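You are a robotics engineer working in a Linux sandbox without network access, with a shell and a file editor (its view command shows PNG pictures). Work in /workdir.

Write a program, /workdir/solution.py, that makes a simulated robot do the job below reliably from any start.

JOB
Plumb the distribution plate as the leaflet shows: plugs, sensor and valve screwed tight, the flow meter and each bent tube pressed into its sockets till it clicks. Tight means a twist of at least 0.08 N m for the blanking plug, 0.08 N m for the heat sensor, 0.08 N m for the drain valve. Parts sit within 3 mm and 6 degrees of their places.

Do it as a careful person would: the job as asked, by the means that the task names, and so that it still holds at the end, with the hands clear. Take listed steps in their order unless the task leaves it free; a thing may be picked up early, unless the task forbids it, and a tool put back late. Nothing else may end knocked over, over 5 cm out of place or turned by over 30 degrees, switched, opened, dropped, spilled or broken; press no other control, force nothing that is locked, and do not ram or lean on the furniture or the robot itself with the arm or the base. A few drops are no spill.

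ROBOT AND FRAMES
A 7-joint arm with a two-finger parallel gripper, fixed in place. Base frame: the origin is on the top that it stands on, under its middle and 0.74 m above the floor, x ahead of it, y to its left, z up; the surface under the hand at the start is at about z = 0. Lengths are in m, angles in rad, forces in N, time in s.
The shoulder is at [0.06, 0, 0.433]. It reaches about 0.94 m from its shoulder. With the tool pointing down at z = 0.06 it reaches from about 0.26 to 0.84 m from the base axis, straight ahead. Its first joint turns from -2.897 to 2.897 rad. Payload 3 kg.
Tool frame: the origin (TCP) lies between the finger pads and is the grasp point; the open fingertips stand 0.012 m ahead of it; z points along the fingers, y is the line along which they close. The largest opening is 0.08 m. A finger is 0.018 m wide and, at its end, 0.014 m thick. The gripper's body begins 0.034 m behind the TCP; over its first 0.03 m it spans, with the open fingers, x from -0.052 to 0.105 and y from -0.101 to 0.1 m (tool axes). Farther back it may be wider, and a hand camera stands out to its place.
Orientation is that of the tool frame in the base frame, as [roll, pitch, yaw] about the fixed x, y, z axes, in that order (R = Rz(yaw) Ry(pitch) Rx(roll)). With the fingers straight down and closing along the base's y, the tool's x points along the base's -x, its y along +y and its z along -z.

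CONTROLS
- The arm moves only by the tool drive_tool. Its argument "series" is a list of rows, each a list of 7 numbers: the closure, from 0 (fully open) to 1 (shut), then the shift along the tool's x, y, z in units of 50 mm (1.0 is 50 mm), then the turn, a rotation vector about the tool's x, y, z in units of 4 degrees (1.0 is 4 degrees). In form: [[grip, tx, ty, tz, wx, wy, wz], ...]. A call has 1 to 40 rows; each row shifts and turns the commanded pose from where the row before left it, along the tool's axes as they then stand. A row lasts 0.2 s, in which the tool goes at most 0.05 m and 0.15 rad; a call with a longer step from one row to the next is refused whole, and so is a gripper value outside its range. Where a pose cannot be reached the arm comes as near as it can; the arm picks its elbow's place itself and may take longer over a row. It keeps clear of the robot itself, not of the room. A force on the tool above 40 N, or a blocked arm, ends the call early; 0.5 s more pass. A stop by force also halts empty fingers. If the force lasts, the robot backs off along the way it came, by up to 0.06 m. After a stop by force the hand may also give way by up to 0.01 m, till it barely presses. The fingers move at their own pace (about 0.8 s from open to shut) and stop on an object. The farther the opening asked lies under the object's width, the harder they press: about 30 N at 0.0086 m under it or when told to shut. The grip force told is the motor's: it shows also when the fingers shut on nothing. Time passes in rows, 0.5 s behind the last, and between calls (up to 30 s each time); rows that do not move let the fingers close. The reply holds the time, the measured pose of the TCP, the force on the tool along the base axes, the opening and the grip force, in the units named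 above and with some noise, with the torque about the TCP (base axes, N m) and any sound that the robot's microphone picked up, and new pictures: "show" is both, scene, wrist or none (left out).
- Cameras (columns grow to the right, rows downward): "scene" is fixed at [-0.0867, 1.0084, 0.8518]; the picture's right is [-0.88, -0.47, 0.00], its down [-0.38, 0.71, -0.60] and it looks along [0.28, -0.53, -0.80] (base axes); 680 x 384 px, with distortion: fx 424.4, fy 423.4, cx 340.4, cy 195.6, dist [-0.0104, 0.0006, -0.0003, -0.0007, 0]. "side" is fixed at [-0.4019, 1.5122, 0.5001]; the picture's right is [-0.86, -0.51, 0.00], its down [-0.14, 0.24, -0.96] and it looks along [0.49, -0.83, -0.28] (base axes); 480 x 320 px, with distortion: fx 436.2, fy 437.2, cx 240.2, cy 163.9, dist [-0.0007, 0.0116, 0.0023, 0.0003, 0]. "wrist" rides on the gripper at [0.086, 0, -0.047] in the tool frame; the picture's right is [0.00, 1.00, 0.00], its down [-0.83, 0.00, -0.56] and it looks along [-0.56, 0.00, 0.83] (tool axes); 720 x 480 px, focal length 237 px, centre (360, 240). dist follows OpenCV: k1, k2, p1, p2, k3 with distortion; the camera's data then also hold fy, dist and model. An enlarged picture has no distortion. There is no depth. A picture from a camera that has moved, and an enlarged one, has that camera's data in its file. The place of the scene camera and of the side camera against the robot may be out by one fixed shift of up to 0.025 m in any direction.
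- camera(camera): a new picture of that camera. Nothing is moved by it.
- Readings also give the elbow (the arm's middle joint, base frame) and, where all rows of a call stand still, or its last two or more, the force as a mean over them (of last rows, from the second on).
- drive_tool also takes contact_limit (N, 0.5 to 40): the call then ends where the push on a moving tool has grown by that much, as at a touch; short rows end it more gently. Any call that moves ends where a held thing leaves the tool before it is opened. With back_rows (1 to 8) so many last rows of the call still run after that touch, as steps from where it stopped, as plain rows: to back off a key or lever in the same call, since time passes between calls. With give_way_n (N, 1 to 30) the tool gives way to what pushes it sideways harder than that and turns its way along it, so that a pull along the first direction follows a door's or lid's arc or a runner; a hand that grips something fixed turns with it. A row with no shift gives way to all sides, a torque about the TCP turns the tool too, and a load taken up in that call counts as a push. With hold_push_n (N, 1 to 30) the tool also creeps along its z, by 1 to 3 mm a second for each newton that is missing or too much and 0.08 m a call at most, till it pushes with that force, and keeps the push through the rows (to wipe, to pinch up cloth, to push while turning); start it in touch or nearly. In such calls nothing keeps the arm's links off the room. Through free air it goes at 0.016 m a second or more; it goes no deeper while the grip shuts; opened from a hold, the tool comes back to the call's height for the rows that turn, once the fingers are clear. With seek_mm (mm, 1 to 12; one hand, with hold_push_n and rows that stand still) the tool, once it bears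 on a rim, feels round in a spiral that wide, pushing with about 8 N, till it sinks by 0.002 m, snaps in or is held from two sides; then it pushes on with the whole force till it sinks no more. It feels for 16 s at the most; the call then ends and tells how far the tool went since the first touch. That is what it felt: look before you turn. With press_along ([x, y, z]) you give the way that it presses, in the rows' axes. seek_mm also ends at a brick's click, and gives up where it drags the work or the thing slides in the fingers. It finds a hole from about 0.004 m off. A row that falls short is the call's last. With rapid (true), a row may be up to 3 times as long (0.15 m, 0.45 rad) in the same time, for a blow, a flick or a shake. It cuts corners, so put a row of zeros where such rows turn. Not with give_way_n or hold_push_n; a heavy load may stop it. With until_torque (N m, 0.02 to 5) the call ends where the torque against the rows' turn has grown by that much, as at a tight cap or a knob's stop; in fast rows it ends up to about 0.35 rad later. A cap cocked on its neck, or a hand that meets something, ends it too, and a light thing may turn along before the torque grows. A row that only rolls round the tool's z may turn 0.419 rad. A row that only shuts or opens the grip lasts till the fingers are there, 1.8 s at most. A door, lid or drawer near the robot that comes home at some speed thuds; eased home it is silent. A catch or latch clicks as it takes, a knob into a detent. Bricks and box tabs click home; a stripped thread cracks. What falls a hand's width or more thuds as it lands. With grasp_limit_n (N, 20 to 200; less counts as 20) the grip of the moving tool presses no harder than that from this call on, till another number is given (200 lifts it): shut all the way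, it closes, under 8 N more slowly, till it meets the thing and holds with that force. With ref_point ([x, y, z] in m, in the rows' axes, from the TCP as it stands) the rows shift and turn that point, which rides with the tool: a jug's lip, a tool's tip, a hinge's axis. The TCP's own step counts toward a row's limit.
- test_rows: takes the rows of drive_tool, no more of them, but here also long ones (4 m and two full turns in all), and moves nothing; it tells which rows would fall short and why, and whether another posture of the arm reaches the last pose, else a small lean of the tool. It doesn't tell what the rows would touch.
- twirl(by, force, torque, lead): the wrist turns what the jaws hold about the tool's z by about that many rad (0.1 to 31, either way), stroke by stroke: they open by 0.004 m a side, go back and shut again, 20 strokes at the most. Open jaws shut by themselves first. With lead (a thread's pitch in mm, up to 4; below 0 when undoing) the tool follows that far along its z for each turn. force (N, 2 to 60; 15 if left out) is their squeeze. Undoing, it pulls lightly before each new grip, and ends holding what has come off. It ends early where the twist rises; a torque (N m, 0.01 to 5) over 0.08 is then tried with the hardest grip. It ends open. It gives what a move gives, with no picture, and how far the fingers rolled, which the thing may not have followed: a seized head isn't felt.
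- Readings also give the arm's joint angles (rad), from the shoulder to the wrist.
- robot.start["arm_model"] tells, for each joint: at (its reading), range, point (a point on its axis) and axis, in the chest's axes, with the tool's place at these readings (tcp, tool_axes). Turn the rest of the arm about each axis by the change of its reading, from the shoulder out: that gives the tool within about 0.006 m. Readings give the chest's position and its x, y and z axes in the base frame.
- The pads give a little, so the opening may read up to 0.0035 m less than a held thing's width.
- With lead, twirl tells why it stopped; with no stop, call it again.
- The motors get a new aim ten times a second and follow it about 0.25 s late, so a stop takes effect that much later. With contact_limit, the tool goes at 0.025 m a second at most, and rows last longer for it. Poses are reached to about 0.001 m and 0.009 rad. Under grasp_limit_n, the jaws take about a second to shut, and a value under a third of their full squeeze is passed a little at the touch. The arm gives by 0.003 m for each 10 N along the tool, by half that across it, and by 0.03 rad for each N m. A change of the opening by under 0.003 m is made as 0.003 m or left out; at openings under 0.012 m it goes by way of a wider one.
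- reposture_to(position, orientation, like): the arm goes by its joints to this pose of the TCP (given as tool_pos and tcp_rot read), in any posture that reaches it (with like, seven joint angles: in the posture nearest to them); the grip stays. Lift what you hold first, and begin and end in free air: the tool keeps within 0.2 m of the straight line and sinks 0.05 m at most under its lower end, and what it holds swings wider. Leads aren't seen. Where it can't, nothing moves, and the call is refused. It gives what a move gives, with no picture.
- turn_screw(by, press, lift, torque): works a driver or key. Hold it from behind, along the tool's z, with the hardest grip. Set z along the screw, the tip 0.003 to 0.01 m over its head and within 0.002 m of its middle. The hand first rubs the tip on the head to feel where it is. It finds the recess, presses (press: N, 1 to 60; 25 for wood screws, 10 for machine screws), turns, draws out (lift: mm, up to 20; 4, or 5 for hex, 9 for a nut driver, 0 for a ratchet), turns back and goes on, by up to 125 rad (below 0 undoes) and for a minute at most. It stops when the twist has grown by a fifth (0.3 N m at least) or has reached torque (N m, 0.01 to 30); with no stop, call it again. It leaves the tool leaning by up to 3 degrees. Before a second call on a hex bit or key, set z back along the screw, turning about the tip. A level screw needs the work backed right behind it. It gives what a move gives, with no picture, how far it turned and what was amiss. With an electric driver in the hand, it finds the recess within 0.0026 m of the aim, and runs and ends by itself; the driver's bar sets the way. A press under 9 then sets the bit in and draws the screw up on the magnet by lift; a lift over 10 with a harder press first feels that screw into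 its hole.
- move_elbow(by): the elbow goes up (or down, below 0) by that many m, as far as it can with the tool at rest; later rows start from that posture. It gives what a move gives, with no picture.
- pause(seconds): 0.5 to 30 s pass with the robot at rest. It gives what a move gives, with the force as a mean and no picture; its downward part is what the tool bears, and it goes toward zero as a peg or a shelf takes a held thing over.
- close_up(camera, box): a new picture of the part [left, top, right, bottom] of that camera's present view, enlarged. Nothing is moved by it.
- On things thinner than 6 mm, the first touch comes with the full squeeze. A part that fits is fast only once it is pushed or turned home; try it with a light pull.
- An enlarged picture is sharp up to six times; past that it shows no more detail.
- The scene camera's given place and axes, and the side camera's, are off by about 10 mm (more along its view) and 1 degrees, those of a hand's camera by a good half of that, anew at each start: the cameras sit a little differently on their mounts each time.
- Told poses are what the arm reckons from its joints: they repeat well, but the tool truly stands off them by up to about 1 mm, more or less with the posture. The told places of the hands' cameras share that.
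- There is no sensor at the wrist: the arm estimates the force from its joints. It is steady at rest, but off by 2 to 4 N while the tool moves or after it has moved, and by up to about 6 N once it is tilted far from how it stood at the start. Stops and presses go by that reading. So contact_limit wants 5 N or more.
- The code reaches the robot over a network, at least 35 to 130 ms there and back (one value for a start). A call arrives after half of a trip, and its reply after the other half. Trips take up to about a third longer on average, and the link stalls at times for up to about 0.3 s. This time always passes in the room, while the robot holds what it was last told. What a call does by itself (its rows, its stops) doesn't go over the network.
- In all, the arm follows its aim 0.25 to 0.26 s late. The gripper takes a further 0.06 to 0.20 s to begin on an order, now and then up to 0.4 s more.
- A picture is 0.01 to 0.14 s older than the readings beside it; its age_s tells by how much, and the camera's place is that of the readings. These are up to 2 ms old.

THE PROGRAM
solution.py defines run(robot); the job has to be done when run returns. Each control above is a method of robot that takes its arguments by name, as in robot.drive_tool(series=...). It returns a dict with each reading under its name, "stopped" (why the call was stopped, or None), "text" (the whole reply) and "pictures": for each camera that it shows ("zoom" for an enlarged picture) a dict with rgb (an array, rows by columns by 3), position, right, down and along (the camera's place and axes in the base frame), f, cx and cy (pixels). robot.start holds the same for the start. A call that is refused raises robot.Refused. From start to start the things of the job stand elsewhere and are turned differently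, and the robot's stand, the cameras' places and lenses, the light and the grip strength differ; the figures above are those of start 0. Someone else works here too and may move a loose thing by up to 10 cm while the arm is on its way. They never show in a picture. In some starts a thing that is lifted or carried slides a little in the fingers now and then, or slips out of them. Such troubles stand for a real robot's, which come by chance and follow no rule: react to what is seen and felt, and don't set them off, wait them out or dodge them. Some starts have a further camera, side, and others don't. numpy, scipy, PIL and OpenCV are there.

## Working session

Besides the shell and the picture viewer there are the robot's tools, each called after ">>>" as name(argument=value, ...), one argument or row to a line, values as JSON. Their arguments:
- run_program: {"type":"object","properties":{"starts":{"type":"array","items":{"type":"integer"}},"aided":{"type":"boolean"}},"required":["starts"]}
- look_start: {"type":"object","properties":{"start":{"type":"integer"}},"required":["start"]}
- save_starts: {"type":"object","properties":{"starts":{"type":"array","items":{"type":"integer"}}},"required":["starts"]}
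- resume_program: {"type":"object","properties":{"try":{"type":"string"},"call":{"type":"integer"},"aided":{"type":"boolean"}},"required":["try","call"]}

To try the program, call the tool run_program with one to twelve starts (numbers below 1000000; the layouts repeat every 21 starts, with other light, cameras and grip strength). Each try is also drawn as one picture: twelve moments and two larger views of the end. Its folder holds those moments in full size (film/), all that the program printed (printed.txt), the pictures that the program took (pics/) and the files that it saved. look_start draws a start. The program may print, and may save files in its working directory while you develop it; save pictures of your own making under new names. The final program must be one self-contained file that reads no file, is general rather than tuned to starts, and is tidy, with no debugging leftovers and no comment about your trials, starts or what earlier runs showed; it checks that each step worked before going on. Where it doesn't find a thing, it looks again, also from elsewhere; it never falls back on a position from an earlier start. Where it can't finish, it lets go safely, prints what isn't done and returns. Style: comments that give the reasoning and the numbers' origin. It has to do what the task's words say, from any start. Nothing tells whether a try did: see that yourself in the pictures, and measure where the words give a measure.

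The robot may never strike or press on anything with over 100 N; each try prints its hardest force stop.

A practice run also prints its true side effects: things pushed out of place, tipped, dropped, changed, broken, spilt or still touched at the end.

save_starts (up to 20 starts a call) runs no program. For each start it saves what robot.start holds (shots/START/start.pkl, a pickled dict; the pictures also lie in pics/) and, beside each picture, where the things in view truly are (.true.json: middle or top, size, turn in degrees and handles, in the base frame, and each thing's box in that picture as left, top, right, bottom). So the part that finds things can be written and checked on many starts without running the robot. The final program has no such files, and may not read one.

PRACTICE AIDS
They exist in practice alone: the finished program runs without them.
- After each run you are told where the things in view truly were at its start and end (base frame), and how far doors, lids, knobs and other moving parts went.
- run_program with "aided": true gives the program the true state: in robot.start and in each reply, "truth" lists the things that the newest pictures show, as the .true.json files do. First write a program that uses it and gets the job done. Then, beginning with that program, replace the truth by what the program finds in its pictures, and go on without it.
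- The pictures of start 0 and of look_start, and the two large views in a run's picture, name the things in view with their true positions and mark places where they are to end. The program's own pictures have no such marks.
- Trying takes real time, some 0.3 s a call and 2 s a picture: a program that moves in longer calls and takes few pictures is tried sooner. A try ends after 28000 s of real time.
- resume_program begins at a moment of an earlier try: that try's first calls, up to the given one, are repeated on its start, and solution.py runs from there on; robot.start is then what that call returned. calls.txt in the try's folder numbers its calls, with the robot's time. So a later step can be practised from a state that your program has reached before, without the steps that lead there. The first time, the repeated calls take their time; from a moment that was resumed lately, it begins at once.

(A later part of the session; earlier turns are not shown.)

```bash
cd /workdir; cat src/70_grasp.py
```

```text
# ------------------------------------------------------------------------------------------------
# Choosing how to hold a part. Costs are in rough units of one extra move of a part.
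# ------------------------------------------------------------------------------------------------

PLAY = 0.004            # on either side of a part between the open fingers
STANDOFF = 0.05         # the hand comes and goes straight along its fingers for this far
MOST_TILT = 65 * DEG
STROKE = 60 * DEG       # one turn of the hand in screwing; short enough for the port next to the robot's stand
TIP_GAP, PALM_GAP = 0.0012, 0.0035      # arm and sight err by about 1 mm; the palm's shape is less sure
PALM_CORNERS = PALM_SKIN[ConvexHull(PALM_SKIN).vertices]
PATIENCE = 12000        # poses of the hand that are checked in one round of planning, which bounds its time
IN_THE_WAY = 1.2        # the cost of clearing one loose part away first
# Where on the pads a hold may lie (tool x and z), and the cost. The corners reach what lies flat.
PAD_SPOTS = [(0, 0.003, 0), (0, 0.0075, 0.1), (0.006, 0.0085, 0.3), (-0.006, 0.0085, 0.3)]

Grip = namedtuple('Grip', 'hand hold width rough')          # the hand and the hold in the part's frame
Move = namedtuple('Move', 'part cost leaving grip turn goal blockers')      # leaving is the goal's share of the cost


def mouth(kind):
    """The height of the holes' rims over a seated part's feet."""
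    return (PORT_TOP if kind.screwed else SOCKET_TOP) - SEATED


def hand_skin(openings):
    """Points on the hand at each opening, and the gap that each point should keep."""
    tips = finger_skin(openings)
    points = np.concatenate([tips, np.broadcast_to(PALM_SKIN, (len(tips), *PALM_SKIN.shape))], 1)
    return points, np.r_[np.full(tips.shape[1], TIP_GAP), np.full(len(PALM_SKIN), PALM_GAP)]


def backed(hands, by=STANDOFF):
    return hands @ frame(p=-Z * by)


def lifted(poses, by):
    return frame(p=Z * by) @ poses


def ride(poses, points):
    """Each set of points under its own pose."""
    return points @ poses[:, :3, :3].transpose(0, 2, 1) + poses[:, None, :3, 3]


def tilt(hands):
    return np.arccos(np.clip(-hands[..., 2, 2], -1, 1))


def squeeze(slack, ample=0.004):
    """The cost of a narrow margin; no margin at all rules a pose out."""
    return np.where(slack < 0, np.inf, 0.4 * (1 - np.minimum(slack / ample, 1)) ** 2)


def leaning(ups, widths):
    """The tilts of hands, given the third rows of their poses; endless if too great or if the hand is in the table."""
    angle = np.arccos(np.clip(-ups[:, 2], -1, 1))
    tip = ups[:, 3] + 0.012 * ups[:, 2] - 0.009 * abs(ups[:, 0]) - (widths / 2 + PLAY + 0.014) * abs(ups[:, 1])
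    angle[(angle > MOST_TILT) | (tip < TIP_GAP)] = np.inf
    for some in batches(np.flatnonzero(np.isfinite(angle)), 10000):
        angle[some[(ups[some, :3] @ PALM_CORNERS.T).min(1) + ups[some, 3] < PALM_GAP]] = np.inf
    return angle


class Grips:
    """All ways to take a part where it is: its holds, with the hand at any pitch and any spot of the pads.

    A round part counts as lying in any of its turns, which begin with a level x axis. Rolls and pitches
    are tried in steps; offset moves them on by parts of a step, to find a grip that lies in between.
    """

    def __init__(self, part, offset=(0, 0)):
        kind, self.part, self.turns = part.model, part, np.eye(4)[None]
        frames, widths, costs = (np.array(column) for column in zip(*kind.holds))
        if kind.screwed:
            level = np.arctan2(-part.pose[2, 0], part.pose[2, 1])
            self.turns = frame(rot(Z * (level + offset[0] * 15 * DEG))) @ kind.turns
        elif kind is not METER:
            frames = frames @ frame(rot(X * offset[0] * ROLL_STEP))
        # To stand up what lies takes nearly all the pitch that the hand's shape allows.
        step = 5 if lean(part.pose) > 10 * DEG else 7.5 if kind.screwed else 15
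        pitches = (np.arange(0, 360, step) + offset[1] * step) * DEG
        ways = np.array([frame(rot(Y * pitch)) @ frame(p=[-x, 0, -z]) for pitch in pitches for x, z, _ in PAD_SPOTS])
        tilts = np.array([leaning((up @ frames @ ways).transpose(1, 0, 2).reshape(-1, 4), np.repeat(widths, len(ways)))
                          for up in (part.pose @ self.turns)[:, 2]])
        usable = np.flatnonzero(np.isfinite(tilts).any(0))
        holds, way = np.divmod(usable, len(ways))
        self.tilts, self.hands = tilts[:, usable], frames[holds] @ ways[way]
        self.holds, self.widths, self.rough = frames[holds], widths[holds], costs[holds] >= ROUGH
        self.levers = length((frames[holds, :3, 3] - kind.skin.mean(0))[:, :2])
        self.costs = costs[holds] + 3 * self.levers + np.array(PAD_SPOTS)[way % len(PAD_SPOTS), 2]
        self.kind, self.starts, self.checked = kind, part.pose @ self.turns, {}

    def __getitem__(self, i):
        return Grip(self.hands[i], self.holds[i], self.widths[i], self.rough[i])

    def axial(self):
        """The grips in which a roll of the hand turns the part about its own axis."""
        return (tilt(self.hands) < DEG) & (length(self.hands[:, :2, 3]) < 0.001) & ~self.rough

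    def fits(self, some):
        """Whether the hand gets round the part, and touches it with its pads only."""
        shut, wide = hand_skin(self.widths[some])[0], hand_skin(self.widths[some] + PLAY)[0]
        points = np.concatenate([ride(self.hands[some], shut), ride(backed(self.hands[some], 0.025), wide)], 1)
        return distance([Thing(self.kind, np.eye(4))], points, 0.001).min(1) > -0.0008

    def taking(self, cell, turns, some):
        """The costs and blockers of taking the part with these grips; each is worked out only once."""
        keys = list(zip(turns, some))
        if new := [key for key in keys if key not in self.checked]:
            self.checked.update(dict.fromkeys(new, (np.inf, set())))
            turns, some = np.array(new)[self.fits(np.array(new)[:, 1])].T
            if len(some):
                starts = self.starts[turns]
                results = access(cell, self.part, starts, starts @ self.hands[some], self.widths[some])
                self.checked.update(zip(zip(turns, some), zip(*results)))
        return [self.checked[key][0] for key in keys], [self.checked[key][1] for key in keys]

    def blindness(self, some):
        """From 0 to 1, how little the hand's camera sees of the part's feet."""
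        rim = np.array([rot(Z * k * np.pi / 4) @ [0.0075, 0, 0.002] for k in range(8)])
        points = np.tile((self.kind.feet[:, None] + rim).reshape(-1, 3), (len(some), 1, 1))
        in_hand = ride(np.linalg.inv(self.hands[some]), points)
        eyes = np.broadcast_to(carry(self.hands[some], CAMERA[None, :3, 3]), points.shape)
        seen = ~self.kind.shape.hides(points.reshape(-1, 3), eyes).reshape(len(some), -1)
        ahead = put(inv(CAMERA), in_hand)
        seen &= (abs(ahead[..., :2]) * FOCAL < ahead[..., 2:] * (CENTRE - 15)).all(-1)
        for width in np.unique(self.widths[some]):
            rows = self.widths[some] == width
            covered = Shape(fingers(width)).hides(in_hand[rows].reshape(-1, 3), CAMERA[:3, 3])
            seen[rows] &= ~covered.reshape(rows.sum(), -1)
        # A foot seen from straight above tells little, even where nothing covers it.
        slant = length(unit(eyes - points)[..., :2])
        share = np.minimum((seen * np.minimum(slant / 0.3, 1)).reshape(len(some), -1, 8).sum(2) / 4, 1)
        return 1 - 0.85 * share.max(1) - 0.15 * share.min(1)


def errand(hands, screwing=False):
    """The poses that the hand has to reach when it takes or leaves a part."""
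    return [backed(hands), hands, lifted(hands, 0.035)] + ([hands @ frame(rot(Z * STROKE))] if screwing else [])


def access(cell, part, poses, hands, widths):
    """What it costs to take or leave the part at each pose with each hand, and which loose parts are in the way."""
    skin, margins = hand_skin(np.minimum(widths + 2 * cell.play, OPEN))
    others = [thing for thing in cell.loose if thing is not part]
    slack, loose_slack = np.full(len(hands), 0.004), np.full((len(hands), len(others)), 0.004)
    alive = np.arange(len(hands))
    cell.patience -= len(hands)
    for back, up in (0, 0), (STANDOFF, 0), (0, 0.025), (0, 0.06), (STANDOFF, 0.05):
        gaps = np.maximum(margins, 0.003) if back else margins * cell.caution
        points = ride(lifted(backed(hands[alive], back), up), skin[alive])
        slack[alive] = np.minimum(slack[alive], (clearance(cell.fixtures + cell.fitted, points, 0.008) - gaps).min(1))
        points, alive = points[slack[alive] >= 0], alive[slack[alive] >= 0]
        if not len(alive):
            break
        # The part may touch its neighbours where it lies, but it must not be caught under one.
        load = carry(lifted(poses[alive], up / 2), part.model.skin[::3])
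        for k, thing in enumerate(others):
            if length(hands[alive, :3, 3] - thing.pose[:3, 3]).min() < 0.35:
                near = np.minimum((distance([thing], points, 0.009) - gaps).min(1) - 0.001,
                                  3 * (distance([thing], load, 0.001).min(1) + 0.001))
                loose_slack[alive, k] = np.minimum(loose_slack[alive, k], near)
    room = np.full(len(hands), -1.0)
    if len(alive):
        room[alive] = postures_for(cell.arm, cell.fixtures, errand(hands[alive]))[1]
    blocked = loose_slack < 0
    slack = np.minimum(slack, np.where(blocked, 1, loose_slack).min(1, initial=1))
    # A part that cannot stand by itself is dearer to move, since it has to be raised again later.
    tolls = [np.inf if thing in cell.waiting else IN_THE_WAY + 2 * lean(thing.model.rests[0]) for thing in others]
    clearing = np.where(blocked, tolls, 0).sum(1)
    shunned = sum((abs(hands - failed)[:, :3] < [0.25, 0.25, 0.25, 0.015]).all((1, 2)) for failed in cell.failed)
    return (squeeze(slack) + squeeze(room - 0.04, 0.3) + clearing + 0.7 * shunned ** 2,
            [{thing for thing, flag in zip(others, row) if flag} for row in blocked])


def plan_move(cell, grips, goals, extra, limit, exact=False):
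    """The cheapest way, under limit, to bring a part to one of the goals; None if there is none.

    extra is a further cost for each grip. An exact move wants an upright hand and the feet in sight.
    The grips are tried in the order of their tilts' cost, till the rest cannot beat the best so far.
    """
    part = grips.part
    if not len(goals) or np.all(extra >= limit):
        return None
    ending = leaning(goals[0, 2] @ grips.hands, grips.widths)       # the goals differ in spot and heading only
    bound = grips.costs + extra + (1.0 if exact else 0.3) * ending + 0.3 * grips.tilts
    order = np.argsort(bound, axis=None)[:min(np.isfinite(bound).sum(), 9000)]
    best, ends = None, {}
    for turn, some in (np.unravel_index(chunk, bound.shape) for chunk in batches(order, 60)):
        if bound[turn[0], some[0]] >= limit or cell.patience < 0:
            break
        costs = bound[turn, some] + (0.6 * grips.blindness(some) if exact else 0)
        turn, some, costs = (column[costs < limit] for column in (turn, some, costs))
        taking, blockers = grips.taking(cell, turn, some)
        for k in np.argsort(costs + taking):
            if costs[k] + taking[k] >= limit:
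                break
            g = some[k]
            if g not in ends:
                hands = goals @ grips.hands[g]
                leaving, more = access(cell, part, goals, hands, np.full(len(goals), grips.widths[g]))
                if exact and grips.kind.screwed:        # a stroke takes the hand on through the goals before it
                    sweep = [np.arange(len(goals)) - k for k in range(round(STROKE * len(goals) / 2 / np.pi) + 1)]
                    leaving, more = leaving[sweep].max(0), [set().union(*(more[i] for i in row)) for row in zip(*sweep)]
                    leaving[postures_for(cell.arm, cell.fixtures, errand(hands, True))[1] < 0.04] = np.inf
                ends[g] = leaving.min(), goals[leaving.argmin()], more[leaving.argmin()]
            leaving, goal, more = ends[g]
            if (cost := costs[k] + taking[k] + leaving) < limit:
                best = Move(part, cost, leaving, grips[g], grips.turns[turn[k]], goal, blockers[k] | more)
                limit = cost - 0.06
    return best


def open_spots(cell, part, count=2):
    """Spots of the table with much room round them, well within reach.

    A part that is only in the way leaves the best spot to the parts that have to be gripped anew.
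    """
    size = part.model.size
    grid = np.array([[x, y, 0] for x in np.arange(-0.38, 0.5 - size, 0.02)
                     for y in np.arange(size - 0.33, 0.33 - size, 0.02)])
    spots = put(cell.plate, grid) * [1, 1, 0]
    free = np.min([distance(cell.things(part), spots + Z * z, 0.25) for z in (0.01, 0.04, 0.08)], 0) - size
    strain = np.maximum(abs(length(spots[:, :2] - SHOULDER) - 0.53) - 0.1, 0)
    remote = 0.6 * strain + 0.02 * length(spots - part.pose[:3, 3])
    if cell.waiting:
        free = np.minimum(free, length(spots - spots[np.argmax(np.minimum(free, 0.12) - remote)]) - size - 0.05)
    return spots[spread_out(spots, np.argsort(remote - np.minimum(free, 0.1)), 0.08, count)]


def parking(kind, pose, spots):
    """The pose, with the part's middle over each spot, at all headings."""
    pose = shifted(pose, -put(pose, kind.middle) * [1, 1, 0])
    return np.array([frame(rot(Z * k * np.pi / 6), spot) @ pose for spot in spots for k in range(12)])


def on_table(kind, pose):
    return shifted(pose, -Z * put(pose, kind.skin)[:, 2].min())


def come_to_rest(kind, pose):
    """How a part will lie on the table if it is let go there in about this pose."""
    ups = np.concatenate(kind.rests[:, 2, :3] @ kind.turns[:, :3, :3])
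    return on_table(kind, pose @ frame(swing(ups[np.argmax(ups @ pose[2, :3])], pose[2, :3])))


def height_of_weight(kind, pose):
    return put(on_table(kind, pose), kind.skin.mean(0))[2]


def landings(kind, rest):
    """Poses in which a part can be let go so that it ends in the rest, each with a cost.

    The hand cannot pitch by a full quarter turn close to the table. So the part may still lean, by
    two thirds of the angle at which it would tip, and may fall the last few mm.
    """
    poses = [(rest, 0)]
    for side in 1, -1:
        for angle in side * np.array([3, 6, 12, 18]) * DEG:
            near, nearer = (height_of_weight(kind, rest @ frame(rot(X * angle * k))) for k in (1.6, 1.4))
            if near <= nearer:
                break
            poses.append((on_table(kind, rest @ frame(rot(X * angle))), 0.2 + 2 * abs(angle)))
    return sorted([(lifted(pose, drop), cost + 120 * drop) for pose, cost in poses for drop in (0, 0.003, 0.006)],
                  key=lambda row: row[1])


def plan_fitting(cell, grips, place):
    """The move that takes a part to its place at once, if one is to be had."""
    # A long tube that is pushed near one end does not click, and has to be gripped again.
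    extra = np.where(grips.axial(), 0, np.inf) if grips.kind.screwed else np.minimum(grips.levers / 0.07, 0.8) ** 2
    return plan_move(cell, grips, place @ grips.kind.turns, extra, 7, exact=True)


def plan_standing(cell, grips, limit=9):
    """A move that stands a part up at an open spot, if it can stand."""
    kind, best = grips.kind, None
    if lean(kind.rests[0]) < DEG and limit > 1:
        spots = open_spots(cell, grips.part)
        for pose, cost in landings(kind, kind.rests[0])[:1 if lean(grips.starts[0]) < 10 * DEG else None]:
            extra = np.where(grips.rough, np.inf, 1 + cost)
            best = plan_move(cell, grips, parking(kind, pose, spots), extra, best.cost - 0.1 if best else limit) or best
    return best


def plan_lying(cell, grips, limit, useful=lambda pose: True):
    """A move that lays a part down at an open spot, in a pose that is useful."""
    kind, now = grips.kind, on_table(grips.kind, grips.starts[0])
    lying = [rest for rest in kind.rests if 60 * DEG < lean(rest) < 100 * DEG]
    nearest = sorted(lying, key=lambda rest: -rest[2, :3] @ now[2, :3])[:2]
    options = [(pose, np.where(grips.rough, np.inf, 1.5 + cost))
               for rest in nearest for pose, cost in landings(kind, rest)]
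    if height_of_weight(kind, now) < height_of_weight(kind, come_to_rest(kind, now)) + 0.008:
        options.insert(0, (lifted(now, 0.002), 1.5))
    spots = open_spots(cell, grips.part, 3)
    for pose, extra in options:
        goals = parking(kind, pose, spots)
        for _ in range(12):
            if not (move := plan_move(cell, grips, goals, extra, limit)):
                break
            if useful(move.goal):
                return move
            goals = goals[(np.array([apart(goal, move.goal) for goal in goals]) > [0.07, 40 * DEG]).any(1)]
    return None


def ever_bolder(cell):
    """Offsets for the grips to try while no move is found; in the second round the hand keeps less room."""
    for cell.caution, cell.play in (1, PLAY), (0.2, 0.6 * PLAY):
        for offset in (0, 0), (0.5, 0), (0, 0.5), (0.5, 0.5):
            cell.patience = PATIENCE
            yield offset


def plan_aside(cell, part):
    """A move that takes a part out of the way, if there is one."""
    for offset in ever_bolder(cell):
        grips = Grips(part, offset)
        if move := plan_standing(cell, grips) or plan_lying(cell, grips, 9):
            return move
    return None


def in_its_holes(kind, pose, place):
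    feet = put(pose, kind.feet)[:, None] - put(place, kind.feet)
    return length(feet).min(1).max() < mouth(kind) + 0.001 and lean(pose) < 10 * DEG


def plan_step(cell, part, place):
    """The next move toward fitting a part, if there is one: to its place, or to where it can be gripped better."""
    def grips_at(pose):
        grips = Grips(Thing(part.model, pose))
        grips.part = part
        return grips

    def useful(pose):
        pose = come_to_rest(part.model, pose)
        grips = grips_at(pose)
        return lean(pose) < DEG or plan_standing(cell, grips, 4.5) or plan_fitting(cell, grips, place)

    for offset in ever_bolder(cell):
        grips = Grips(part, offset)
        if in_its_holes(part.model, part.pose, place):      # a push fit is pressed once more, and nearer its middle
            if move := (plan_fitting(cell, grips, place) if part.model.screwed else
                        plan_move(cell, grips, part.pose[None], 20 * grips.levers, 7)):
                return move
        direct = plan_fitting(cell, grips, place)
        parked = plan_standing(cell, grips, direct.cost - 0.1 if direct else 9)
        if direct and parked:
            later = plan_fitting(cell, grips_at(parked.goal), place)
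            if not later or parked.cost + later.cost > direct.cost:
                parked = None
        best = parked or direct
        if not best or best.blockers:       # getting it out as it lies may be easier than clearing the way
            parked = plan_lying(cell, grips, best.cost - best.leaving - 1.5 if best else 9, useful) or parked
        if parked or direct:
            return parked or direct
    return plan_aside(cell, part)       # in the open there may be more ways


def first_move(cell, part, plan, waiting=()):
    """The planned move of the part, or the one that has to come before it since another part is in the way.

    A part that cannot be moved aside is planned round. Gives None if no move is left.
    """
    locate(cell, part)
    stuck = []
    while True:
        cell.waiting = [*waiting, *stuck]
        move = plan(cell, part)
        if not move or not move.blockers:
            return move
        stuck.append(max(move.blockers, key=lambda thing: thing.model.size))
        if move := first_move(cell, stuck[-1], plan_aside, [*waiting, part]):
            return move
```

```bash
cd /workdir; cat src/80_work.py
```

```text
# ------------------------------------------------------------------------------------------------
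# Taking and leaving parts
# ------------------------------------------------------------------------------------------------

GIVE = 0.0003           # m for each N that the arm gives along the tool
# Between the pads a part can slide and roll, but hardly shift across or swivel; in the frame of its hold.
SLIP = np.array([0.003, 0.0005, 0.003, 8 * DEG, 4 * DEG, 0.5 * DEG])


class Load:
    """A part in the fingers, with its pose in the tool frame and its width as the fingers read it."""

    def __init__(self, part, grip, pose, width):
        self.part, self.kind, self.grip, self.pose, self.width = part, part.model, grip, pose, width

    @property
    def skin(self):
        return put(self.pose, self.kind.skin[::3])


def check_hold(cell):
    """Notes where the held part is now, or that it is gone."""
    arm, load = cell.arm, cell.load
    load.part.pose = arm.pose @ load.pose
    if arm.width < 0.005:
        cell.load = None
        lose(cell, load.part)
        raise Trouble(f'the {load.kind.name} is not in the fingers')


def last_look(cell, move):
    """Sees from the standoff that the part is still there, and takes out the arm's error at this posture."""
    part, kind, hold = move.part, move.part.model, move.grip.hold
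    view = cell.snap(put(part.pose, kind.skin), 40).grained(put(part.pose, kind.middle), 0.0005)
    hidden, sigma = screen(cell.things(part)), np.array([0.0015] * 3 + [0.0003 / kind.size] * 3)
    pose, found, seen = fit_outline(kind, part.pose, part.views + [view], hidden, sigma, 0.0012, 0.0008, hold)
    usual, score = found[:-1].sum() / seen[:-1].sum(), found[-1] / (seen[-1] + 1e-9)
    if seen[-1] > 3 and score < 0.6 * usual:
        # In a strained posture the part may show some mm off, which is more than a fit reaches.
        steps = np.linspace(-0.005, 0.005, 15)
        poses = np.array([shifted(part.pose, view.pose[:3, :2] @ [x, y]) for x in steps for y in steps])
        start = poses[np.argmax(rough_score(kind, poses, [view]))]
        other, found, seen = fit_outline(kind, start, [view], hidden, sigma / 2, 0.0012, pivot=hold)
        if found[0] > 0.6 * usual * max(seen[0], 3):
            pose = other
        elif score < 0.4 * usual:
            raise Trouble(f'the {kind.name} has been moved')
    point = put(move.turn, hold[:3, 3])
    part.pose = shifted(part.pose, put(pose, point) - put(part.pose, point))


def take(cell, move, screwing):
    """Closes the fingers on the part with the move's grip."""
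    arm, part, kind, grip = cell.arm, move.part, move.part.model, move.grip
    arm.grip(grip.width + 2 * cell.play)
    hand = part.pose @ move.turn @ grip.hand
    cell.failed.append(hand)        # till the move has worked
    travel(arm, backed(hand), cell.things(), then=errand(hand, screwing))
    last_look(cell, move)
    part.views = []
    hand = part.pose @ move.turn @ grip.hand
    if not arm.reaches([hand]):
        raise Trouble(f'the {kind.name} is out of reach')
    go(arm, [backed(hand, 0.035)])
    if feel(arm, backed(hand, 0.003)):
        feel(arm, hand)
    # A hand that stopped short will do as long as the pads, which end at z = 0.012, still cover the hold.
    pose = shifted(inv(grip.hand), put(inv(arm.pose), hand[:3, 3]) * [1, 0, 1])
    if put(pose, grip.hold[:3, 3])[2] > 0.0105 or apart(arm.pose, hand)[0] > 0.006:
        raise Trouble(f'the fingers met something on their way to the {kind.name}')
    arm.grip(0)
    cell.load = Load(part, grip, pose, arm.width)
    check_hold(cell)
    if not grip.rough and abs(arm.width - grip.width + 0.0007) > 0.003:
        let_go(cell)
        raise Trouble(f'the fingers did not close squarely on the {kind.name}')


def lift_off(cell):
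    """Lifts the held part clear of what it stood in. Tells whether it came free; else it is left as it was."""
    start = cell.arm.pose
    free = feel(cell.arm, lifted(start, 0.03), 12)
    if not free and cell.arm.width > 0.005:
        feel(cell.arm, start)
    check_hold(cell)
    return free


def let_go(cell):
    """Opens the fingers round the part, and draws them back."""
    arm, load = cell.arm, cell.load
    load.part.pose, cell.load = arm.pose @ load.pose, None
    arm.grip(max(load.width, load.grip.width) + 2 * cell.play)
    if not feel(arm, backed(arm.pose, 0.035)):
        raise Trouble('the fingers are caught')
    go(arm, [backed(arm.pose, STANDOFF - 0.035)])


def relax(arm, idle):
    """Takes the push off, so that the hand does not spring down when it opens."""
    for _ in range(4):
        push = arm.force[2] - idle[2]
        if push < 4:
            break
        go(arm, [lifted(arm.pose, GIVE * (push - 1))], rest=2)


def carry_to(cell, goal, height, screwing=False):
    """Brings the held part to a height over the goal."""
    load, hand = cell.load, goal @ inv(cell.load.pose)
    try:
        travel(cell.arm, lifted(hand, height), cell.things(load.part), load.skin, errand(hand, screwing))
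    finally:
        check_hold(cell)


def second_view(cell, part, error=np.eye(4)):
    """The part as the fixed camera sees it, in a list that is empty if that camera could not be calibrated.

    The hand's camera sees a held tube edge-on, and so cannot tell how far it has slid along the pads.
    error takes the plate's true pose to the one that it seems to have from the hand.
    """
    if not cell.scene_known:
        return []
    view = cell.snap_from_afar(put(part.pose, part.model.skin))
    view.pose = error @ view.pose
    return [view]


def fit_in_hand(cell, views, wobble):
    """Finds the held part's pose anew, also where it has slid by more than a fit reaches. Gives its score."""
    load, hand = cell.load, cell.arm.pose
    kind, hold = load.kind, load.grip.hold
    views = [view.grained(hand[:3, 3], 0.00025) for view in views]

    def fitted(pose, trust):
        pose, found, seen = fit_outline(kind, pose, views, screen(cell.fitted), SLIP, 0.0015, wobble, hold)
        return trust * found.sum() / (seen.sum() + 3), pose

    slips = np.random.default_rng(0).normal(size=(2500, 6)) * SLIP * np.linspace(0.3, 2, 2500)[:, None]
    poses = hand @ load.pose @ hold @ np.array([nudge(slip) for slip in slips]) @ inv(hold)
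    poses, scores = climb(kind, poses[np.argsort(-rough_score(kind, poses, views))[:30]], views)
    others = poses[spread_out(signature(kind, poses), np.argsort(-scores), 0.002, 3)]
    score, pose = best_first([fitted(hand @ load.pose, 1)] + [fitted(pose, 0.9) for pose in others])[0]
    load.pose = inv(hand) @ pose
    check_hold(cell)
    return score


def set_down(cell, goal):
    """Puts the held part down on the table, about at the goal."""
    arm, load = cell.arm, cell.load
    carry_to(cell, goal, 0.025)
    if not load.grip.rough:
        fit_in_hand(cell, second_view(cell, load.part) + [cell.snap(put(load.part.pose, load.kind.skin))], 0.001)
    hand = goal @ inv(load.pose)
    if least_gap(cell.things(load.part), [hand], np.r_[PALM_SKIN, finger_skin(load.width + 2 * cell.play)])[0] < -0.001:
        hand = goal @ load.grip.hand        # the part has slid too far for the hand to make up for it
    feel(arm, lifted(hand, 0.012))
    arm.follow([], rest=3)
    idle = arm.force
    feel(arm, lifted(hand, -0.003), 7)      # a part that leans topples if it falls even a little
    check_hold(cell)
    relax(arm, idle)
    let_go(cell)


# ------------------------------------------------------------------------------------------------
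# Fitting parts
# ------------------------------------------------------------------------------------------------

LEAD = 0.001337         # of the threads, measured over their three turns
TIGHT = 0.15            # N m; nearly twice the least that counts as tight, and the threads bear it
PRESS = 28              # N; push fits need 24 N at most, and the force reading is off by up to 4 N
HOME = 0.002            # seated parts show within 1 mm of their seats, and loose ones stand 2 to 4 mm higher


def look_at_place(cell, part, place):
    """Pictures of the part and its place, and the place as it shows from the hand, with the arm's error in it."""
    # The spacing of the next sockets tells the plate's distance.
    around = put(place, part.model.feet)[:, None] + np.r_[np.eye(3)[:2], -np.eye(3)[:2]] * 0.045
    view = cell.snap(np.r_[put(part.pose, part.model.skin), around.reshape(-1, 3)])
    sigma = np.array([0.001, 0.001, 0.0006, 0.004, 0.004, 0.004])
    plate, found, seen = fit_outline(PLATE, cell.plate, [view], screen(cell.fitted + cell.loose), sigma, 0.0015,
                                     pivot=inv(cell.plate) @ place)
    if found[0] < 0.2 * seen[0]:
        raise Trouble('the plate does not show clearly')
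    error = plate @ inv(cell.plate)
    return second_view(cell, part, error) + [view], error @ place


def aim(cell, place):
    """Looks at the held part over its place. Gives the pose of the hand that puts it there."""
    load = cell.load
    check_hold(cell)
    views, goal = look_at_place(cell, load.part, place)
    if fit_in_hand(cell, views, 0.0002) < 0.2:
        raise Trouble(f'the {load.kind.name} does not show clearly in the fingers')
    hand = goal @ inv(load.pose)
    if load.kind.screwed:           # the hand stays upright, since it is to turn about its own axis
        if tilt(load.pose) > 8 * DEG:
            raise Trouble(f'the {load.kind.name} sits askew in the fingers')
        hand = shifted(place @ load.grip.hand, goal[:3, 3] - (place @ load.grip.hand @ load.pose)[:3, 3])
    points = np.r_[PALM_SKIN, finger_skin(load.width + 0.004)]
    if least_gap(cell.things(load.part), [hand], points)[0] < -0.001 or not cell.arm.reaches([hand]):
        raise Trouble(f'the {load.kind.name} has slid too far in the fingers')
    return hand


def steer(arm, load, hand, heights):
    """Lowers the part to the heights over the hand's goal in turn. Gives how far its feet are off at the end.

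    Joints that stand still stick, so errors are best taken out on the way down.
    """
    for height in heights:
        go(arm, [lifted(hand, height)], 0.004, rest=2)
    feet = put(load.pose, load.kind.feet)
    return length((put(arm.pose, feet) - put(hand, feet))[:, :2]).max()


def bear_down(cell, idle, force, done=lambda: False):
    """Lowers the hand in steps worth 4 N till it pushes with the force, or done() holds. Tells which."""
    for _ in range(30):
        if done():
            return True
        if cell.arm.force[2] - idle[2] > force:
            break
        go(cell.arm, [lifted(cell.arm.pose, -4 * GIVE)], rest=2)
        check_hold(cell)
    return False


def lower_in(cell, place):
    """Sets the held part's feet into their holes. Gives the force that the idle hand reads."""
    arm, load = cell.arm, cell.load
    rim = mouth(load.kind)
    carry_to(cell, place, rim + 0.022, load.kind.screwed)
    steer(arm, load, aim(cell, place), rim + np.array([0.012, 0.008]))
    for _ in range(4):
        hand = aim(cell, place)
        for _ in range(3):
            if steer(arm, load, hand, rim + np.array([0.005, 0.003, 0.0015])) < 0.0004:
                break
        idle = arm.force

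        def under(height):
            return arm.pose[2, 3] - hand[2, 3] < height

        if load.kind.screwed:       # its thread meets the port's 0.3 mm under the rim
            bear_down(cell, idle, 4, lambda: under(rim - 0.002))
            if under(rim + 0.002):
                return idle
        else:                       # its feet slide down to 3 mm over their seats
            if not bear_down(cell, idle, 12, lambda: under(0.005)):
                relax(arm, idle)
                arm.follow([], rest=5, hold_push_n=10, seek_mm=3, press_along=(-arm.pose[2, :3]).tolist())
                check_hold(cell)
            if under(0.007):
                return idle
        relax(arm, idle)
        go(arm, [lifted(hand, rim + 0.008)], 0.004, rest=2)
    raise Trouble(f'the {load.kind.name} does not go into its holes')


def screw_in(cell):
    """Screws the held part in, stroke by stroke. Tells whether it came tight."""
    arm, start, turned = cell.arm, cell.arm.pose, 0.0
    for _ in range(round(4.5 * 2 * np.pi / STROKE)):        # the threads have three turns
        reply = arm.note(cell.robot.twirl(by=STROKE, lead=LEAD * 1000, torque=TIGHT))
        arm.opening, turned = arm.width, turned + abs(reply['fingers rolled'])
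        if reply['stopped']:
            return 'twist' in reply['stopped']
        go(arm, [lifted(start, -LEAD * turned / 2 / np.pi)], rest=2)
    return False


def press_in(cell, idle):
    """Presses the held part down till it clicks. Tells whether it did, or else withstands a light pull."""
    arm = cell.arm
    fast = bear_down(cell, idle, PRESS, lambda: any('snap' in sound for sound in arm.sounds))
    relax(arm, idle)
    if not fast:
        start = arm.pose
        go(arm, [lifted(start, 0.003)], rest=3)
        fast = arm.pose[2, 3] - start[2, 3] < 0.0012 and arm.force[2] - idle[2] < -3
        go(arm, [lifted(arm.pose, -0.003)], rest=2)
    return fast


def heights_over_seat(cell, part, place):
    """How high the part's feet show over their seats, in fits from two heights; best first."""
    part.pose = place
    views, goal = look_at_place(cell, part, place)
    views = [view.grained(goal[:3, 3], 0.00025) for view in views]
    sigma = np.array([0.0002, 0.0002, 0.003, 0.01, 0.02, 0.002])
    fits = [fit_outline(part.model, lifted(goal, rise), views, screen(cell.things(part)), sigma, 0.0015, 0.0002)
            for rise in (0, 0.003)]
    return [put(inv(goal) @ pose, part.model.feet)[:, 2].max() if score > 0.25 else np.inf
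            for score, pose in best_first([(found.sum() / (seen.sum() + 3), pose) for pose, found, seen in fits])]


def is_home(cell, part, place):
    """Whether the part is seen to sit at its place. Seen edge-on, a tube does not show its height."""
    if max(heights_over_seat(cell, part, place)) < HOME:
        return True
    hands = cell.vantages(put(place, part.model.middle), 0.2)[0]
    if len(hands):
        sights = unit(carry(hands, CAMERA[None, :3, 3])[:, 0] - place[:3, 3])
        travel(cell.arm, hands[np.argmax(abs(sights @ place[:3, 1]))], cell.things())
    return heights_over_seat(cell, part, place)[0] < HOME


def advance(cell, part, place):
    """Makes one move toward fitting the part. Tells whether it is fitted now."""
    arm = cell.arm
    move = first_move(cell, part, lambda *args: plan_step(*args, place))
    if not move:
        raise DeadEnd(f'there is no way to take hold of the {part.model.name}')
    begun, last = (move.part is part and in_its_holes(part.model, pose, place) for pose in (part.pose, move.goal))
    part = move.part
    take(cell, move, begun and part.model.screwed)
    arm.sounds.clear()
    idle = arm.force
    # A thread that has not caught is lifted and aimed anew; a part that stands in its sockets is only pressed.
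    if not (begun and last and not part.model.screwed) and lift_off(cell):
        cell.failed.pop()
        if not last:
            set_down(cell, move.goal)
            return False
        idle = lower_in(cell, move.goal)
    elif not begun:
        let_go(cell)
        raise Trouble(f'the {part.model.name} is caught')
    fast = screw_in(cell) if part.model.screwed else press_in(cell, idle)
    let_go(cell)
    if not fast:
        raise Trouble(f"the {part.model.name} did not {'come tight' if part.model.screwed else 'click'}")
    if not is_home(cell, part, move.goal):
        raise Trouble(f'the {part.model.name} does not sit at its place')
    cell.loose.remove(part)
    cell.fitted.append(part)
    if len(cell.loose) + len(cell.fitted) == len(STEPS):
        cell.searches = 0
    return True


# ------------------------------------------------------------------------------------------------
# The job
# ------------------------------------------------------------------------------------------------


def clear_hand(cell):
    """Puts down what the hand still holds, in the rest that is nearest to how it is held, and draws back."""
    arm, load = cell.arm, cell.load
    if load:
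        arm.grip(0)
        check_hold(cell)
        lift_off(cell)
        kind, now = load.kind, load.part.pose
        poses = come_to_rest(kind, now), on_table(kind, now)
        goals = np.concatenate([parking(kind, pose, open_spots(cell, load.part, 3)) for pose in poses])
        costs, blockers = access(cell, load.part, goals, goals @ inv(load.pose), np.full(len(goals), load.width))
        costs += 10 * np.array([len(some) for some in blockers]) + (np.arange(len(goals)) >= len(goals) / 2)
        load.grip = load.grip._replace(hand=inv(load.pose))
        set_down(cell, goals[np.argmin(costs)])
    elif least_gap(cell.things(), [arm.pose], finger_skin(arm.width))[0] < 0.02:
        feel(arm, backed(arm.pose, 0.04))


def persist(cell, action, tries):
    """Repeats the action till it tells of success, and clears the hand after any trouble."""
    troubled = False
    while tries > 0:
        tries -= 1
        try:
            if troubled:
                clear_hand(cell)
            troubled = False
            if action():
                return True
        except Exception as trouble:        # a refused call or a fit without a result is met like any other trouble
            print(f'Trying again, since {trouble}.')
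            troubled = True
            tries -= 4 * isinstance(trouble, DeadEnd)
    return False


def look_over_table(cell):
    settle_doubts(cell, take_stock(cell, cell.survey()))
    return True


def work_on(cell, kind, place):
    """Finds a part of the kind and advances it by one move. Tells whether it is fitted now."""
    find_missing(cell)
    parts = [part for part in cell.loose if part.model is kind]
    if not parts:
        search_table(cell)
        return False
    part = min(parts, key=lambda part: (not in_its_holes(kind, part.pose, place), part.troubles // 2, lean(part.pose)))
    part.troubles += 1
    fitted = advance(cell, part, place)
    part.troubles -= 1
    return fitted


def withdraw(cell):
    clear_hand(cell)
    cell.arm.follow([lifted(cell.arm.pose, 0.1)])
    return True


def leave_load(cell):
    """Lowers a part that could not be taken to an open spot till it touches, and lets go of it there."""
    arm = cell.arm
    feel(arm, lifted(arm.pose, -arm.pose[2, 3]), 7)
    arm.grip(arm.width + 2 * PLAY)
    feel(arm, backed(arm.pose))


def run(robot):
    cell = Cell(robot)
    if persist(cell, lambda: look_over_table(cell), 3):
        for kind, place in STEPS:
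            if not persist(cell, lambda: work_on(cell, kind, cell.plate @ place), 20):
                break
    if not persist(cell, lambda: withdraw(cell), 3) and cell.load:
        leave_load(cell)
    left = [kind.name for kind, _ in STEPS[len(cell.fitted):]]
    print('Not done: ' + ', '.join(left) + '.' if left else 'All parts are fitted.')
```

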